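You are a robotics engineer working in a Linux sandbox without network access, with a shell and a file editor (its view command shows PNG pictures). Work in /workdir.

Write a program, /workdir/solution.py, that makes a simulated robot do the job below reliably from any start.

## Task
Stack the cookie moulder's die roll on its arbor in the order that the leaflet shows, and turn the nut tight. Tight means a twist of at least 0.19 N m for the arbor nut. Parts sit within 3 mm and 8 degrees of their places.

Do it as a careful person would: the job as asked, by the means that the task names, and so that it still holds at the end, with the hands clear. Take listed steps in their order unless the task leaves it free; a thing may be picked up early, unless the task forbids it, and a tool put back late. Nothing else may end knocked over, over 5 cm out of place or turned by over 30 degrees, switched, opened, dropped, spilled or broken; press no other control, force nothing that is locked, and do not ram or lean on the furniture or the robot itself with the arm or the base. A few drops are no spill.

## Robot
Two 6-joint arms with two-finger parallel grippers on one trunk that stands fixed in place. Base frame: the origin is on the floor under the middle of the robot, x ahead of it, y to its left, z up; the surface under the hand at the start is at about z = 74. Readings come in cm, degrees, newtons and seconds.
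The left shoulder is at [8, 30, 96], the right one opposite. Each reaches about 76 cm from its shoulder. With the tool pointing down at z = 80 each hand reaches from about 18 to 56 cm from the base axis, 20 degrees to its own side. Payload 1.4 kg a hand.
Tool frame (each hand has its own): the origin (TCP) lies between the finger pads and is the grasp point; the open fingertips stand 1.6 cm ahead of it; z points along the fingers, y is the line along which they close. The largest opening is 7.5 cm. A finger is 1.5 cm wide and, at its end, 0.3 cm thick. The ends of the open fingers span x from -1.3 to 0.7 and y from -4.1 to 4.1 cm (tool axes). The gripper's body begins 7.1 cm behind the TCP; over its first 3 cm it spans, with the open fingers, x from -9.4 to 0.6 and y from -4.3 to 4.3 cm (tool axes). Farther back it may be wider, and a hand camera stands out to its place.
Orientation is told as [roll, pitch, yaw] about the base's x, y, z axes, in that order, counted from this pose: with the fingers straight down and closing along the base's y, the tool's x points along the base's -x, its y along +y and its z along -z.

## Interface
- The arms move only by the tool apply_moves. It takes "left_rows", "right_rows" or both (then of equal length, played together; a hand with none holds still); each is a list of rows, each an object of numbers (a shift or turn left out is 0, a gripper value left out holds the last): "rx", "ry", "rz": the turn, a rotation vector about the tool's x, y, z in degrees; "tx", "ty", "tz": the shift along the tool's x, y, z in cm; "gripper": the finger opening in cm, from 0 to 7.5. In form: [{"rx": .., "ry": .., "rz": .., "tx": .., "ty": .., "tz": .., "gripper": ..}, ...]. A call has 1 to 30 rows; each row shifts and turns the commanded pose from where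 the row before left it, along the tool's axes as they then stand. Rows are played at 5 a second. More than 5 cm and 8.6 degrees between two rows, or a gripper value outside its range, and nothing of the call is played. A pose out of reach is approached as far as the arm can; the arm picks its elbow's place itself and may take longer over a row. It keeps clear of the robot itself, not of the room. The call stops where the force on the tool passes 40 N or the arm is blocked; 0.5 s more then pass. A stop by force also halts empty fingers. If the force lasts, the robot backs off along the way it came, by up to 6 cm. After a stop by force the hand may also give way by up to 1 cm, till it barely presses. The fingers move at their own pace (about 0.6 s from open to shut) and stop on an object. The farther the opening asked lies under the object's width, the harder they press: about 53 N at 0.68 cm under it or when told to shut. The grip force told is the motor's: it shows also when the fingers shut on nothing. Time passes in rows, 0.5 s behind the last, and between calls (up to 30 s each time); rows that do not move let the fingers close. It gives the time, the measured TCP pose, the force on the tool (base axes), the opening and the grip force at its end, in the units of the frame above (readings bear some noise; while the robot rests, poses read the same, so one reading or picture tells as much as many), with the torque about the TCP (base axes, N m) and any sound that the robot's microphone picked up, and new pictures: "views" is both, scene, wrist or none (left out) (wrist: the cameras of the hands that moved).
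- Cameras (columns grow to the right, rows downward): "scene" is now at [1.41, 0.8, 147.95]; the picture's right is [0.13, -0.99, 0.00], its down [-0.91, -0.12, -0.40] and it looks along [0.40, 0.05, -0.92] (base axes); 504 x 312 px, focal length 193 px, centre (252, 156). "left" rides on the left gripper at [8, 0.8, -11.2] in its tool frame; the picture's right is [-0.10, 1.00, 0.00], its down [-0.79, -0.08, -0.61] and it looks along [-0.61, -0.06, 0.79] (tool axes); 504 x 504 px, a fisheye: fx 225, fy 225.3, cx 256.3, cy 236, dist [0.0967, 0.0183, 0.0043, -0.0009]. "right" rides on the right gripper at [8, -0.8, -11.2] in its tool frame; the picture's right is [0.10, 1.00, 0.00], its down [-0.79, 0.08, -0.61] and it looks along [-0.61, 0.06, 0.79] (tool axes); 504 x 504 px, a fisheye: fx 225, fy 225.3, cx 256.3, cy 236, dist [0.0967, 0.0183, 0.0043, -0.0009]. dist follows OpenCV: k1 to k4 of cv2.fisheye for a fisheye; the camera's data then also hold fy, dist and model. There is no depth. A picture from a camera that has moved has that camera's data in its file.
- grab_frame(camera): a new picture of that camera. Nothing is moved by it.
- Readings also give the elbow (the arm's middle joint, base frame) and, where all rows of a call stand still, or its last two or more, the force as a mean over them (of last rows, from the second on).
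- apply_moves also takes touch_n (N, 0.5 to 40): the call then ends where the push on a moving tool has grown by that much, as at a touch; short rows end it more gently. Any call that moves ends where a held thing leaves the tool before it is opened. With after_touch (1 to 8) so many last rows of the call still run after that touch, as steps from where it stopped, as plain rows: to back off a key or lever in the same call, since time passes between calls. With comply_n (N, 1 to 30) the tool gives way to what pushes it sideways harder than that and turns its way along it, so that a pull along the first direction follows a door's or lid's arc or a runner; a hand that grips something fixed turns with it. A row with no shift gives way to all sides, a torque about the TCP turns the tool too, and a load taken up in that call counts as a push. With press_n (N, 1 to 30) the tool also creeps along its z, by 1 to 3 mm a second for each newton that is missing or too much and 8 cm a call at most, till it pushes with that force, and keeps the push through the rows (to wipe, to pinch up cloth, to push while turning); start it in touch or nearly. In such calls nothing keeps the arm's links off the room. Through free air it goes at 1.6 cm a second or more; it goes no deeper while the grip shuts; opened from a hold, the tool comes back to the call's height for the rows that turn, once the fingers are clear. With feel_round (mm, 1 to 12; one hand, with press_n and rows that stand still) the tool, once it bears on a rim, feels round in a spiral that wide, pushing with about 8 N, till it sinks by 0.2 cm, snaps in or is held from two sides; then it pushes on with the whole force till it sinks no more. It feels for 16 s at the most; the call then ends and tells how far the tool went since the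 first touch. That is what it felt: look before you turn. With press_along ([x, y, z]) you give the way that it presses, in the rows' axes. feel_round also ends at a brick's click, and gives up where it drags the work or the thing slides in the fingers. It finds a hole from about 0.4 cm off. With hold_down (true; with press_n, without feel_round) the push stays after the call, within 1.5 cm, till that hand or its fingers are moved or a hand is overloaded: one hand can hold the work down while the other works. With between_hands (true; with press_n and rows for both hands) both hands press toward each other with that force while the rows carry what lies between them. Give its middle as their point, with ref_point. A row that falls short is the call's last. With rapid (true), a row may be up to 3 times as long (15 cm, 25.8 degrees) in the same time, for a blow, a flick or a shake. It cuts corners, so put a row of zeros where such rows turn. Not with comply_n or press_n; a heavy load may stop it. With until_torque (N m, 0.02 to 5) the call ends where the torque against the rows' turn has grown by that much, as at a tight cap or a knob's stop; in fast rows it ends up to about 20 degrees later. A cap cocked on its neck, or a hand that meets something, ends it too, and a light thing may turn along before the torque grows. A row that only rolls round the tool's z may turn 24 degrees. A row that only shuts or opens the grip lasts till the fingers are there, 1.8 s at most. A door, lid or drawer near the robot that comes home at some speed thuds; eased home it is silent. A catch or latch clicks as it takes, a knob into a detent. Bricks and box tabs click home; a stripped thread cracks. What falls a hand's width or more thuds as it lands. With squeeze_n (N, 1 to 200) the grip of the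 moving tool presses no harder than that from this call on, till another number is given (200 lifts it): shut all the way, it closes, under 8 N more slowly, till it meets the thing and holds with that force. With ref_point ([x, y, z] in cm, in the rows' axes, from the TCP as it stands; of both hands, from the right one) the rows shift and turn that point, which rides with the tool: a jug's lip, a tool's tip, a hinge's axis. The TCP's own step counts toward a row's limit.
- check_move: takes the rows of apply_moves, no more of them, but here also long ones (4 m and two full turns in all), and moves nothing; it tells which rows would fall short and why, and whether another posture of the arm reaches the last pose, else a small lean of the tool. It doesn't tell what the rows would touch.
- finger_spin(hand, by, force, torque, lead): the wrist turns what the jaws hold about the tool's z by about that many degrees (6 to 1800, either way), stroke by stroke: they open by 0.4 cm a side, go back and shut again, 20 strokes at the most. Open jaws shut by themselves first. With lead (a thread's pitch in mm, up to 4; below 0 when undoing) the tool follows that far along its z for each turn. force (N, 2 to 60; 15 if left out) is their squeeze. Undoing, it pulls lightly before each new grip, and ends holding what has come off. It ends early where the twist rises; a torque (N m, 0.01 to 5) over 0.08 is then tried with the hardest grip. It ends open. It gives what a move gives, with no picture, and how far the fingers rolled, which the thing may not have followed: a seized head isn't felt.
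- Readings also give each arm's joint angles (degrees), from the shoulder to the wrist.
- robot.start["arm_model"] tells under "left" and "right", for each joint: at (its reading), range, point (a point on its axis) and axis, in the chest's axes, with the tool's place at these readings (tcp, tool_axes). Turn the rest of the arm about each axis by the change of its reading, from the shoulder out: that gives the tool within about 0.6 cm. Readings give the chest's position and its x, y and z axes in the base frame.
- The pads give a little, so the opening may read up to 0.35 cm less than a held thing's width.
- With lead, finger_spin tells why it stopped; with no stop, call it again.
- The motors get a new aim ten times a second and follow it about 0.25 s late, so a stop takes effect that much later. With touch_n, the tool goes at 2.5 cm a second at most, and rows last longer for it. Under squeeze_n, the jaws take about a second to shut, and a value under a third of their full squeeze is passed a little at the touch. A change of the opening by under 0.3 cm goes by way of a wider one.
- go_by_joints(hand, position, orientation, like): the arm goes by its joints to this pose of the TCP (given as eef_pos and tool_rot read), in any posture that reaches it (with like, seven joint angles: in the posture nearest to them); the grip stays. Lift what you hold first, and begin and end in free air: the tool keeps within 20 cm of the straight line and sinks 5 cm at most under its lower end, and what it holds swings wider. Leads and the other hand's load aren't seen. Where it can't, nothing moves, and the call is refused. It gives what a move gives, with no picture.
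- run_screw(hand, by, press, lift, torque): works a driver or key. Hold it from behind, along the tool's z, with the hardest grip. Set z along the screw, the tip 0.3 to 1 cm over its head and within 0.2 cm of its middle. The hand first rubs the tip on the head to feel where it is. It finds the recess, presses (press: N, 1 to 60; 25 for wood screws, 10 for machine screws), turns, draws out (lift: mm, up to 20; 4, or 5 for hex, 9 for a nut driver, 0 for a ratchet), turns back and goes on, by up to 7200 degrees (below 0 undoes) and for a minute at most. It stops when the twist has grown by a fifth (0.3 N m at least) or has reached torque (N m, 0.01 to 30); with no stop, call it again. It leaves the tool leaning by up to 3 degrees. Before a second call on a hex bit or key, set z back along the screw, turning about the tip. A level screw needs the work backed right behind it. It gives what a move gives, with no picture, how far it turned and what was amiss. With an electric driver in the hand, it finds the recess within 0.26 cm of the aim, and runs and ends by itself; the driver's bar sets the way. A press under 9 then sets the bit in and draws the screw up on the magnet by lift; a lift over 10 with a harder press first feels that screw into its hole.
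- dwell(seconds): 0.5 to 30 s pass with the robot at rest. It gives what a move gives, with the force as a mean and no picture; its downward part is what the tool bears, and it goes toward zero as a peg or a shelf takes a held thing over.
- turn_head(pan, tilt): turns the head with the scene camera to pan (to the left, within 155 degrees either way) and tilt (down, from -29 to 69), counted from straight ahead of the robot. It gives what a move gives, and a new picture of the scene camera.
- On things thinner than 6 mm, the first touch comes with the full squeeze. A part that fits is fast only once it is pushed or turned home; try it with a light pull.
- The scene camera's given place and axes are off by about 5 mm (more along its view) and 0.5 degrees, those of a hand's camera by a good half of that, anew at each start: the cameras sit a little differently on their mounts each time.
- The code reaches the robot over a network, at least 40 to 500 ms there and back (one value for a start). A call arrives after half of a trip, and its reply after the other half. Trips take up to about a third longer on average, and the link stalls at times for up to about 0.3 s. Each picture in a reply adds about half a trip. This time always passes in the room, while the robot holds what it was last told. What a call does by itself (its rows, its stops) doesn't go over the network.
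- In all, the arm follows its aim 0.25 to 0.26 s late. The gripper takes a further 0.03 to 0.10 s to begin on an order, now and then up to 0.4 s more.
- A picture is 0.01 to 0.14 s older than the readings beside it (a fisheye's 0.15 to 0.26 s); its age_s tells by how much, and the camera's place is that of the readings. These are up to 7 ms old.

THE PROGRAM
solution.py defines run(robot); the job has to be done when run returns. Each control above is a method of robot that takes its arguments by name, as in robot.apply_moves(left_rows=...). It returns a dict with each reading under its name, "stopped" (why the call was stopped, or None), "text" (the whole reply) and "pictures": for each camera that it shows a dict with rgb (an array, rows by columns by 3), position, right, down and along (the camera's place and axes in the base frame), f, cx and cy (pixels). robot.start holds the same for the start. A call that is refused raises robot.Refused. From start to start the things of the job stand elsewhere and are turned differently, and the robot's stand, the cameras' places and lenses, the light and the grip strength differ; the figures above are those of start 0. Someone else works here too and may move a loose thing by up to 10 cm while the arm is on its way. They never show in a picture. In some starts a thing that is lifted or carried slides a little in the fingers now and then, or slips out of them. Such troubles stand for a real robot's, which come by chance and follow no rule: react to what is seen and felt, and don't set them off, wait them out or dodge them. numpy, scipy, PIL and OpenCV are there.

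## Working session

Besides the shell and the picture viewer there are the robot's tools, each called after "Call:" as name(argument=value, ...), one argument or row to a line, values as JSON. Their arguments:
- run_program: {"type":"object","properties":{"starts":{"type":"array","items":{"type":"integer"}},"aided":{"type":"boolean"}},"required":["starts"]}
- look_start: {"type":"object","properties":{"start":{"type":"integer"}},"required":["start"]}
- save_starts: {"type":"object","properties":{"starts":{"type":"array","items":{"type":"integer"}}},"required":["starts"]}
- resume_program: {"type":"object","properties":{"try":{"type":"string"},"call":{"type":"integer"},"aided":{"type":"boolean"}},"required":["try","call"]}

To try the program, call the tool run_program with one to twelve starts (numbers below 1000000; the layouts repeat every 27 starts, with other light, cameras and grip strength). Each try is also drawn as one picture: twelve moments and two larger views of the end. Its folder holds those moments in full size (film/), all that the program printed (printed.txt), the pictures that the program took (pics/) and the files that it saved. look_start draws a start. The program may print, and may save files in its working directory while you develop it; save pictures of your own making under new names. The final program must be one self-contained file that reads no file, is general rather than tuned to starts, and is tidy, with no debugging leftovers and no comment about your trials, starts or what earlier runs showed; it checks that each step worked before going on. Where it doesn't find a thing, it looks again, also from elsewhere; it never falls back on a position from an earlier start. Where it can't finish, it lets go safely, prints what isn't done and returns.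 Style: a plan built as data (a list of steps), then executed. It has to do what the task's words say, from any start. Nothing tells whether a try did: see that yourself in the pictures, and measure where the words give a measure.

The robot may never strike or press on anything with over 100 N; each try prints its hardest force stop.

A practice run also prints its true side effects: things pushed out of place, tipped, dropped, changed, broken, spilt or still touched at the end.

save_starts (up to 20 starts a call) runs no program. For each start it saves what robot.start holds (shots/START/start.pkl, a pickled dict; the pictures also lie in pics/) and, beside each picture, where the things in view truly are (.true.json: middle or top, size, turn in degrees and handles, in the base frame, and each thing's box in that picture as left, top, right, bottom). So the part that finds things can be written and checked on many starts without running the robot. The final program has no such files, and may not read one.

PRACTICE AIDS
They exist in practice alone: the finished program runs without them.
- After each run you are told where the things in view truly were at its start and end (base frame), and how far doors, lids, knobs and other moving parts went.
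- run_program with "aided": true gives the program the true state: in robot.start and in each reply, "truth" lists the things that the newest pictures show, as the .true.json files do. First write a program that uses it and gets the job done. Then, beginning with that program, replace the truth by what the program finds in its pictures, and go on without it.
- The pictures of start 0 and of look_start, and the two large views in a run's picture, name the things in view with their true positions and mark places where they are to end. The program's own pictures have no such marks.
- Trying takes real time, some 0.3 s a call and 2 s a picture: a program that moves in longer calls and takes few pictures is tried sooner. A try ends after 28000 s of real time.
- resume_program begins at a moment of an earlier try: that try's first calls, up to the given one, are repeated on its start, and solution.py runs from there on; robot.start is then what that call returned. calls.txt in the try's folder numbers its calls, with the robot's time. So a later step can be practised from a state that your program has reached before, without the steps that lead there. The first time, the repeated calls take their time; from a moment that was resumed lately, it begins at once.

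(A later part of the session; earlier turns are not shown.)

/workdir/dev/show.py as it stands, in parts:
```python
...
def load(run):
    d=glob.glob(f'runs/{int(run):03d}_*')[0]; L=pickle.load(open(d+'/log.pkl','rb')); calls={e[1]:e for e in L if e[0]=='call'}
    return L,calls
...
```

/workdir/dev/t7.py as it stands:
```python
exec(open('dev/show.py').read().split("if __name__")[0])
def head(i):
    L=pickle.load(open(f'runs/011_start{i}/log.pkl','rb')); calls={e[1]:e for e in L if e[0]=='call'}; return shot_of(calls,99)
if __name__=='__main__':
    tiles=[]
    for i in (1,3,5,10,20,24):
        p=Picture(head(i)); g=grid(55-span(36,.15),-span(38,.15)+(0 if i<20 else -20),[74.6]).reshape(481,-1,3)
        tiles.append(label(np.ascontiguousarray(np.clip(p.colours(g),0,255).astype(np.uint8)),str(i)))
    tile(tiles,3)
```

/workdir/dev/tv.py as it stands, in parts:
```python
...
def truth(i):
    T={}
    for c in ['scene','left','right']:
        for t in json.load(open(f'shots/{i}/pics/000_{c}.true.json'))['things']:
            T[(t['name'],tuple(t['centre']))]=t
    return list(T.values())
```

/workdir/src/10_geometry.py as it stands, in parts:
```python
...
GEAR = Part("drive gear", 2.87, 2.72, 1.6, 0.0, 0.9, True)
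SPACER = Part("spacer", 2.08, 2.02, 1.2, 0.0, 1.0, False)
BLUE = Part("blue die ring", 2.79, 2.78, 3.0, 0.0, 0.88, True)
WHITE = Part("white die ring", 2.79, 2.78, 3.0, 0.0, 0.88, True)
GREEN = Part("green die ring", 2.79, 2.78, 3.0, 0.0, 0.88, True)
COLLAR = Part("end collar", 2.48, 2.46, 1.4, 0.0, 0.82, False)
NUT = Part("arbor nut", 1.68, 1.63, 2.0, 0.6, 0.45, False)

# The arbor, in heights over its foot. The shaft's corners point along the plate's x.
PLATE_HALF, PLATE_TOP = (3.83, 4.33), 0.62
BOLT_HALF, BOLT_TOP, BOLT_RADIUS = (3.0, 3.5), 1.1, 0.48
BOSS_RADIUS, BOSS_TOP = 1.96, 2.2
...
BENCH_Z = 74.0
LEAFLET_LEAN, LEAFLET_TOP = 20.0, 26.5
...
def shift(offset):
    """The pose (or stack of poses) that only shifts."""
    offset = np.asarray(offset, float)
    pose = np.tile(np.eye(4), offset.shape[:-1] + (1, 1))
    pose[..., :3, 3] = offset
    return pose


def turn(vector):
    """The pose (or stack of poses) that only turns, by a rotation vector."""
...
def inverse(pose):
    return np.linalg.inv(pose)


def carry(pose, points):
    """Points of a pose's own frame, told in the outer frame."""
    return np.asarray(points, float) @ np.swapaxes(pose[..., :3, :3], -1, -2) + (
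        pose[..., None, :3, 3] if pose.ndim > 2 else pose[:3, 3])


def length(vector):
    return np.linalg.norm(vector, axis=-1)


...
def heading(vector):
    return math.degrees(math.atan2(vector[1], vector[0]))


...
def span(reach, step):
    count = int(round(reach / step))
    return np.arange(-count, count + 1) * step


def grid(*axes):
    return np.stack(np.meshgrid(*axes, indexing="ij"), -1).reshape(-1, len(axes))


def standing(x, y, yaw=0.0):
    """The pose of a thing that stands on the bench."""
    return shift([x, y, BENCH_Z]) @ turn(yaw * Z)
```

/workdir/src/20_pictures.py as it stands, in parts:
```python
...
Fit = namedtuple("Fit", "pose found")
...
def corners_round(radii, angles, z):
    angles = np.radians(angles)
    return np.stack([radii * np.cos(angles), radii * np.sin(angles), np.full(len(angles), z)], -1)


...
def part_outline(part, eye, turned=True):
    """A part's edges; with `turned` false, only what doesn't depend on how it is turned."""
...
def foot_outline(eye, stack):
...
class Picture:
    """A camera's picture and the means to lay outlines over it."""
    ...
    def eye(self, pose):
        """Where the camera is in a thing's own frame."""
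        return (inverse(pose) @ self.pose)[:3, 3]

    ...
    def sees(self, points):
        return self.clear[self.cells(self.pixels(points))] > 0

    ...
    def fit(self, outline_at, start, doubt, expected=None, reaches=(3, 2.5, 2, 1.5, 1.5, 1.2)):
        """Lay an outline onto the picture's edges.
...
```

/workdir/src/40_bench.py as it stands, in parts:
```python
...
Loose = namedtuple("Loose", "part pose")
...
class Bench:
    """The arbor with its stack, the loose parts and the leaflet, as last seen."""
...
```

View /workdir/v/a.png

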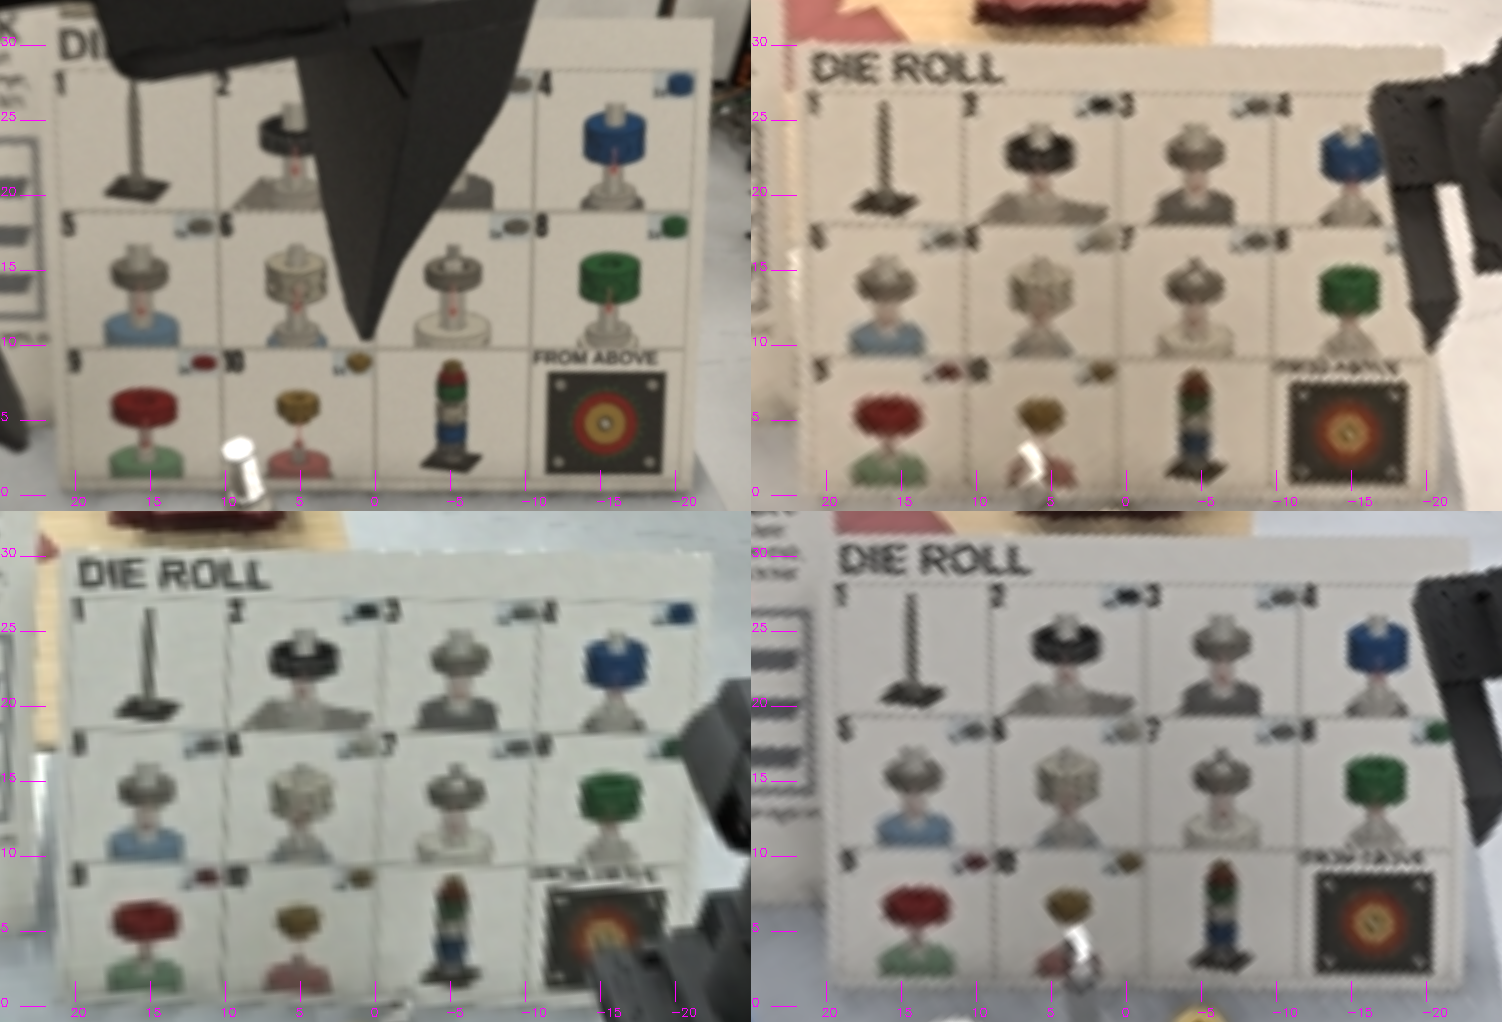

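```bash
cd /workdir; sed -i 's/^LEAFLET_LEAN, LEAFLET_TOP = .*/\n# The leaflet is a sheet that leans back; its frame lies in the middle of its lower edge, x to the back.\nLEAFLET_LEAN, LEAFLET_TOP = 30.0, 26.5/' src/10_geometry.py
cat > src/45_survey.py <<'EOF'


# ---------------------------------------------------------------- the view from the head

CELL = 0.25     # the mesh of the bench's map


def bench_map(picture, xs, ys, height):
    """The log colours that the picture shows on a level plane over the bench."""
    points = grid(xs, ys, [BENCH_Z + height]).reshape(len(xs), len(ys), 3)
    return np.log(picture.colours(points) + 12), points


def peaks(score, count):
    """The cells of the highest local peaks."""
    cells = np.argwhere(score == maximum_filter(score, 13))
    return cells[np.argsort(-score[tuple(cells.T)])[:count]]


def find_arbor(picture):
    """The arbor is a dark plate with four bright bolts and a bright boss."""
    colours, points = bench_map(picture, np.arange(15, 85, CELL), np.arange(-65, 65, CELL), PLATE_TOP + 0.3)
    grey, steps = np.ascontiguousarray(colours.min(-1)), span(6.5, CELL)
    yaws, scores = np.arange(-90, 90, 5), []
    for yaw in yaws:
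        local = np.abs(carry(turn(-yaw * Z), grid(steps, steps, [0]))[:, :2])
        bright = (length(local - BOLT_HALF) < BOLT_RADIUS + 0.1) | (length(local) < BOSS_RADIUS - 0.2)
        model = np.where(bright, 0.6, np.where((local < PLATE_HALF).all(-1), -0.4, 0)).reshape(len(steps), -1)
        model = cv2.GaussianBlur(model.astype(np.float32), (0, 0), 1)
        scores.append(np.pad(cv2.matchTemplate(grey, model, cv2.TM_CCOEFF_NORMED), len(steps) // 2))
    scores, fits = np.array(scores), []
    for row, column in peaks(scores.max(0), 6):
        for quarter in (0, 90):
            start = standing(*points[row, column, :2], yaws[np.argmax(scores[:, row, column])] + quarter)
            pose = picture.fit(lambda eye: foot_outline(eye, []), start, (0.01, 0.01, 5, 1, 1, 0.01),
                               reaches=(1.5, 1.2, 1.2)).pose
            edges = picture.scores(foot_outline(picture.eye(pose), []), pose[None], 0.5)[0]
            fits.append(Fit(standing(*pose[:2, 3], heading(pose[:2, 0])), edges + scores[:, row, column].max()))
    return max(fits, key=lambda fit: fit.found)


def on_leaflet(spots):
    """Points of the leaflet's frame, from how far left of its middle and up its sheet they are."""
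    return carry(turn(LEAFLET_LEAN * Y), np.c_[np.zeros(len(spots)), spots])


def panel(number):
    """The middle of the part that one of the leaflet's twelve panels shows."""
    return np.array([15.3 - 10.2 * ((number - 1) % 4), 22.9 - 8.6 * ((number - 1) // 4)])


def find_leaflet(picture, arbor):
    """The leaflet is told by its blank margins and the dark figures that every kit's leaflet has."""
    frame = grid([-3.2, 0, 3.2], [-3.6, -0.9, 1.8])
    dark = np.concatenate([panel(12) + np.delete(frame, 4, 0), panel(2) + grid([-1.6, 0, 1.6], [0]),
                           panel(9) + grid([-1.6, 0, 1.6], [0]), panel(11) + grid([0], [-3.5, -2, 1, 2]),
                           [panel(1) - [0, 3.3], panel(10)]])
    blank = np.concatenate([panel(number) + grid([-3.3, 3.3], [-1, 0.7]) for number in range(1, 12)]
                           + [panel(12) + grid([-4.7, 4.7], [-2.5, 0.7])])
    spots = on_leaflet(np.concatenate([dark, blank]))

    def best(poses):
        grey = np.concatenate([np.log(picture.colours(carry(batch, spots)).mean(-1) + 12)
                               for batch in np.array_split(poses, len(poses) // 5000 + 1)])
        paper = np.median(grey[:, len(dark):], 1)[:, None]
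        scores = (np.clip(paper - grey[:, :len(dark)], -0.3, 0.6).mean(1)
                  - np.minimum(np.abs(paper - grey[:, len(dark):]), 0.5).mean(1))
        return Fit(poses[np.argmax(scores)], scores.max())

    sides = np.array([yaw for yaw in range(0, 360, 90) if (arbor @ turn(yaw * Z))[0, 0] > 0.1])
    yaws = (sides[:, None] + span(8, 2)).reshape(-1, 1)
    rough = best((arbor @ turn(yaws * Z)[:, None] @ shift(grid(np.arange(6, 28), span(20, 1), [0]))).reshape(-1, 4, 4))
    spins = turn(span(2, 0.5)[:, None] * Z)[:, None]
    return best((rough.pose @ spins @ shift(grid(span(1, 0.25), span(1, 0.25), [0]))).reshape(-1, 4, 4))


def tint(colour):
    """How blue, green, red and yellow a log colour is."""
    red, green, blue = np.moveaxis(colour, -1, 0)
    return {BLUE: blue - red - np.maximum(green - blue, 0) * 3, GREEN: 2 * green - red - blue - np.maximum(
        np.maximum(red, blue) - green + 0.1, 0) * 5, COLLAR: red - green - np.abs(green - blue),
            NUT: green - blue - np.maximum(red - green - 0.35, 0) - np.maximum(green - red, 0) * 5}


def read_leaflet(picture, leaflet):
    """Which die ring each of the leaflet's ring panels shows."""
    tints = {}
    for number in RING_PANELS:
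        ring, paper = (np.log(np.median(picture.colours(carry(leaflet, on_leaflet(panel(number) + spots))), 0) + 12)
                       for spots in (grid(span(1.2, 0.6), span(0.8, 0.4)), grid([-3.3, 3.3], span(1, 0.5))))
        tints[number] = tint(ring - paper)
    shown = {max(tints, key=lambda number: tints[number][ring]): ring for ring in (BLUE, GREEN)}
    if len(shown) < 2 or any(tints[number][ring] < 0.25 for number, ring in shown.items()):
        return None
    return {number: shown.get(number, WHITE) for number in RING_PANELS}


def find_parts(picture, bench):
    """Everything near the arbor that looks like a loose part, as (score, part, pose), best first."""
    foot = bench.arbor[:3, 3]
    xs, ys = foot[0] + span(42, CELL), foot[1] + span(42, CELL)
    colours, points = bench_map(picture, xs, ys, 2.0)
    local = carry(inverse(bench.leaflet), points)
    allowed = (length((points - foot)[..., :2]) < 42) & ((local[..., 0] < 1.5) | (np.abs(local[..., 1]) > 21.5))
    allowed &= picture.sees(points)
    bare = np.median(colours[allowed & (length((points - foot)[..., :2]) < 20)], 0)
    grey = cv2.GaussianBlur(colours.max(-1), (0, 0), 0.8)
    round_about = [np.roll(grey, np.round(step[:2] / CELL).astype(int), (0, 1))
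                   for step in corners_round(1.3, np.arange(0, 360, 30), 0)]
    holes = np.where(allowed, np.sort(round_about, 0)[3] - grey, -1)
    found = []
    for row, column in peaks(holes, 45):
        sight = points[row, column] - picture.pose[:3, 3]
        for part in (GEAR, SPACER, BLUE, WHITE, GREEN, COLLAR, NUT):
            place = points[row, column] + sight * (part.height - 2.0) / sight[2]
            pose = standing(*place[:2])
            outline = part_outline(part, picture.eye(pose), turned=False)
            poses = pose @ shift(grid(span(0.5, 0.125), span(0.5, 0.125), [0]))
            edges = picture.scores(outline, poses, 0.5)
            pose = poses[np.argmax(edges)]
            score = edges.max() + likeness(picture, part, pose, bare) + min(holes[row, column], 0.3)
            if length(pose[:2, 3] - foot[:2]) > 3.5:
                found.append((score, part, pose))
    return sorted(found, key=lambda candidate: -candidate[0])


def likeness(picture, part, pose, bare):
    """How well the colours of a face and of the bench round it fit this part (0 at best)."""
    def colour(radius, z):
        return np.log(np.median(picture.colours(carry(pose, corners_round(radius, np.arange(0, 360, 15), z))), 0) + 12)
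    face, around = colour((part.face + part.bore) / 2 + 0.1, part.height) - bare, colour(part.radius + 1.6, 0.5) - bare
    tints, light = tint(face), face.mean() - around.mean()
    if part is NUT:
        miss = max(0.25 - tints[NUT], 0)
    elif part in tints:
        miss = 2 * max(0.35 - tints[part], 0)
    else:
        miss = 2 * max(max(tints.values()) - 0.15, 0) + 2 * max(
            {GEAR: light + 0.2, SPACER: -0.3 - light, WHITE: 0.25 - light}[part], 0)
    return -miss - 2 * max(np.ptp(around) - 0.12, 0)


def choose_parts(candidates, wanted):
    """The best candidates for the wanted parts, no two in one place."""
    wanted, chosen = list(wanted), []
    for score, part, pose in candidates:
        if score > 0.3 and all(length(pose[:2, 3] - other.pose[:2, 3]) > 3.3 for other in chosen) and part in wanted:
            wanted.remove(part)
            chosen.append(Loose(part, pose))
    return chosen
EOF
python3 - <<'EOF'
p='/workdir/src/10_geometry.py'; s=open(p).read()
s=s.replace("# The arbor, in","RING_PANELS = (4, 6, 8)\n\n# The arbor, in")
open(p,'w').write(s)
EOF
cat > dev/t9.py <<'EOF'
exec(open('dev/t7.py').read().split("if __name__=='__main__':\n    tiles")[0])
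ALL=[GEAR,SPACER,SPACER,SPACER,BLUE,WHITE,GREEN,COLLAR,NUT]; out={}
sets=[('h',i,head(i)) for i in (1,2,3,4,5,6,7,8,9,10,20,24)]+[('s',i,pickle.load(open(f'shots/{i}/start.pkl','rb'))['pictures']['scene']) for i in list(range(29))+[54]]
for tag,i,shot in sets:
    t0=time.time(); p=Picture(shot); a=find_arbor(p); lf=find_leaflet(p,a.pose); b=Bench(); b.arbor,b.leaflet=a.pose,lf.pose
    rings=read_leaflet(p,lf.pose); C=find_parts(p,b); ch=choose_parts(C,ALL); tr=[t for t in truth(i) if t['name'] in PARTS]
    good=lambda part,pose:any(t['name']==part.name and length(pose[:2,3]-t['centre'][:2])<2.2 for t in tr)
    bad=[(c.part.name[:6],c.pose[:2,3].round()) for c in ch if not good(*c)]
    sc=[s for s,part,pose in C if any(pose is c.pose for c in ch)]
    false=[(round(float(s),2),part.name[:6],pose[:2,3].round()) for s,part,pose in C if not good(part,pose)]
    miss=[t['name'][:6] for t in tr if not any(c.part.name==t['name'] and length(c.pose[:2,3]-t['centre'][:2])<2.2 for c in ch)]
    rel=inverse(a.pose)@lf.pose
    print(tag,i,a.pose[:2,3].round(1),'%.0f %.2f'%(heading(a.pose[:2,0]),a.found),'leaf',rel[:2,3].round(1),'%.0f %.2f'%(heading(rel[:2,0]),lf.found),rings and ''.join(r.name[0] for r in rings.values()),'min %.2f'%min(sc,default=0),'false',*false[0],'BAD' if bad else '',*bad,'MISS' if miss else '',*miss,'%.0fs'%(time.time()-t0))
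    out.setdefault(i,(a.pose,lf.pose))
pickle.dump(out,open('dev/layouts.pkl','wb'))
EOF
python3 dev/t9.py
```

```text
h 1 [46.8  0.9] 1 1.12 leaf [12.  -2.8] 1 0.59 bwg min 0.75 false 0.71 drive  [39. 15.]   1s
h 2 [48.4  5.7] -1 1.05 leaf [15.1 -2.1] -3 0.59 bwg min 0.72 false 0.77 spacer [42. 18.]   1s
h 3 [46.9  6.6] 0 1.09 leaf [12.2 -3. ] -0 0.58 bwg min 0.74 false 0.72 arbor  [26. -2.]   1s
h 4 [47.1 -3.4] -0 1.01 leaf [13.3 -2.2] 1 0.59 bwg min 0.77 false 0.73 spacer [55.  6.]   1s
h 5 [52.9  0.1] -0 0.96 leaf [13.7 -3. ] -0 0.59 bwg min 0.73 false 0.67 spacer [40. 13.]   1s
h 6 [53.   0.1] 0 1.05 leaf [13.5 -2.5] 2 0.59 bwg min 0.51 false 0.76 spacer [50. 26.] BAD ('arbor ', array([67., -8.])) MISS arbor  1s
h 7 [47.9 -4.1] -1 1.06 leaf [17.1 -3.4] -2 0.59 bwg min 0.77 false 0.82 spacer [55. 15.]   1s
h 8 [47.   0.2] -1 1.17 leaf [16.8 -3. ] 1 0.59 bwg min 0.72 false 0.75 spacer [33. 15.]   1s
h 9 [47.5  6.4] 1 1.05 leaf [13.7 -2. ] -1 0.59 bwg min 0.48 false 0.8 spacer [46. 26.] BAD ('arbor ', array([62., -1.])) MISS arbor  1s
h 10 [45.5  5.1] -0 1.18 leaf [15.1 -2.7] 2 0.59 bwg min 0.47 false 0.82 spacer [56. 17.] BAD ('arbor ', array([70., 24.])) MISS arbor  1s
h 20 [ 44.5 -30.4] -45 1.01 leaf [13.5 -1.7] -0 0.56 bwg min 0.82 false 0.84 spacer [ 56. -29.]   1s
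h 24 [ 44.4 -28.3] 54 0.75 leaf [ -5.3 -12.5] -98 0.52 bwg min 0.47 false 0.87 white  [67. -2.] BAD ('arbor ', array([ 55., -37.])) MISS arbor  1s
s 0 [ 46.6 -13.7] -0 1.00 leaf [15.5 -3. ] -1 0.57 bwg min 0.53 false 0.82 spacer [44. 12.] BAD ('arbor ', array([ 55., -14.])) MISS arbor  1s
s 1 [47.1  1.1] 1 1.05 leaf [12.  -2.8] 1 0.58 bwg min 0.77 false 0.73 spacer [37.  5.]   1s
s 2 [48.4  5.7] 1 0.91 leaf [15.1 -2.3] -3 0.58 bwg min 0.77 false 0.77 spacer [42. 19.]   1s
s 3 [46.8  6.7] 0 1.07 leaf [11.8 -3. ] 2 0.57 bwg min 0.46 false 0.69 spacer [31. 16.] BAD ('arbor ', array([ 60., -12.])) MISS arbor  1s
s 4 [47.1 -3.4] 0 0.99 leaf [13.5 -2.3] -0 0.57 bwg min 0.78 false 0.73 spacer [55.  6.]   1s
s 5 [ 71.  -18.7] 86 0.52 leaf [ 14.6 -22. ] -87 0.26 None min 0.33 false 0.8 spacer [54.  0.] BAD ('spacer', array([54.,  0.])) ('white ', array([ 57., -47.])) MISS spacer white  1s
s 6 [53.2  0.1] 0 1.05 leaf [13.8 -2.2] 1 0.58 bwg min 0.64 false 0.9 spacer [47. 13.] BAD ('spacer', array([47., 13.])) ('arbor ', array([ 53., -19.])) MISS spacer arbor  1s
s 7 [47.6 -4. ] -1 1.02 leaf [17.4 -3.4] -2 0.58 bwg min 0.80 false 0.8 spacer [54. 15.]   1s
s 8 [47.   0.2] -1 1.09 leaf [17.4 -3.4] 1 0.58 bwg min 0.52 false 0.73 spacer [33. 15.] BAD ('arbor ', array([65., -9.])) MISS arbor  1s
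s 9 [47.4  6.3] 0 1.01 leaf [13.7 -2. ] -1 0.58 bwg min 0.54 false 0.94 spacer [39. 12.] BAD ('spacer', array([39., 12.])) ('arbor ', array([ 37., -13.])) MISS spacer arbor  1s
s 10 [45.5  5.2] -1 1.11 leaf [15.6 -2.7] 4 0.58 bwg min 0.52 false 0.81 spacer [56. 17.] BAD ('arbor ', array([62., -3.])) MISS arbor  1s
s 11 [56.4 -9. ] 0 0.87 leaf [13.5 -2. ] -2 0.58 bwg min 0.76 false 0.68 spacer [51.  1.]   1s
s 12 [46.9  1.4] -1 1.08 leaf [12.6 -2.3] -0 0.57 bwg min 0.71 false 0.81 spacer [51. 12.]   2s
s 13 [64.  -5.7] 51 0.55 leaf [-18.6 -10.7] -88 0.21 None min 0.65 false 0.8 spacer [48. 12.] BAD ('drive ', array([101.,  14.])) ('arbor ', array([69., 11.])) MISS drive  blue d green  arbor  2s
s 14 [51.8  6.6] -0 0.99 leaf [13.5 -1.8] 0 0.58 bwg min 0.50 false 0.78 spacer [43. 15.] BAD ('arbor ', array([66., -1.])) MISS arbor  2s
s 15 [47.3  2. ] -0 1.07 leaf [13.8 -2. ] 0 0.58 bwg min 0.74 false 0.77 spacer [38.  9.]   2s
s 16 [52.6  6.5] 0 1.07 leaf [13.5 -2.2] 0 0.58 bwg min 0.54 false 0.79 spacer [45.  3.] BAD ('arbor ', array([67., -0.])) MISS arbor  2s
s 17 [47.   7.2] -0 1.14 leaf [13.8 -2. ] -0 0.57 bwg min 0.48 false 0.73 spacer [36. 18.] BAD ('blue d', array([46., 41.])) MISS blue d 2s
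s 18 [47.2 -3.9] -0 1.03 leaf [15.9 -2.8] -0 0.58 bwg min 0.78 false 0.74 spacer [50. 22.]   2s
s 19 [47.  -2.5] -0 1.00 leaf [16.2 -2.3] -3 0.57 bwg min 0.52 false 0.73 spacer [31. 18.] BAD ('arbor ', array([39., 33.])) MISS arbor  2s
s 20 [ 44.9 -55.8] 44 0.52 leaf [ 29.1 -11.3] 5 0.35 None min 0.50 false 0.83 spacer [ 56. -29.] BAD ('spacer', array([ 45., -31.])) ('arbor ', array([ 32., -26.])) MISS spacer blue d green  end co arbor  2s
s 21 [52.4  7. ] 0 1.15 leaf [15.6 -2.1] -3 0.58 bwg min 0.81 false 0.81 spacer [58. 17.]   2s
s 22 [47.2 -2.6] 0 1.09 leaf [13.5 -2. ] -0 0.57 bwg min 0.55 false 0.8 spacer [ 54. -11.] BAD ('arbor ', array([ 61., -10.])) MISS arbor  2s
s 23 [46.1 -4.5] -1 1.04 leaf [16.5 -3.1] 3 0.58 bwg min 0.73 false 0.8 spacer [57.  5.]   2s
s 24 [65.8 12.3] 29 0.38 leaf [  4.7 -21.2] -85 0.18 None min 0.52 false 0.9 spacer [65.  3.] BAD ('spacer', array([65.,  3.])) ('spacer', array([75., 13.])) ('spacer', array([69., -2.])) ('arbor ', array([79.,  8.])) ('white ', array([ 53., -17.])) MISS spacer blue d spacer white  spacer end co arbor  2s
s 25 [46.8  0.4] -0 0.96 leaf [15.  -2.8] 2 0.57 bwg min 0.82 false 0.76 spacer [ 49. -21.]   2s
s 26 [52.2 11.2] -0 1.13 leaf [14.7 -2.7] 2 0.59 bwg min 0.84 false 0.87 spacer [48. 23.]  MISS green  1s
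s 27 [ 47.4 -14.1] -0 0.95 leaf [15. -3.] 2 0.56 bwg min 0.44 false 0.66 white  [45.  2.] BAD ('arbor ', array([ 63., -22.])) MISS arbor  1s
s 28 [46.5  1.6] -1 1.08 leaf [12.  -2.8] 1 0.58 bwg min 0.52 false 0.77 spacer [37.  6.] BAD ('arbor ', array([59., -7.])) MISS arbor  1s
s 54 [ 48.2 -13.9] -1 1.04 leaf [16. -3.] 0 0.56 bwg min 0.45 false 0.73 white  [46.  2.] BAD ('arbor ', array([ 64., -23.])) MISS arbor  1s
```

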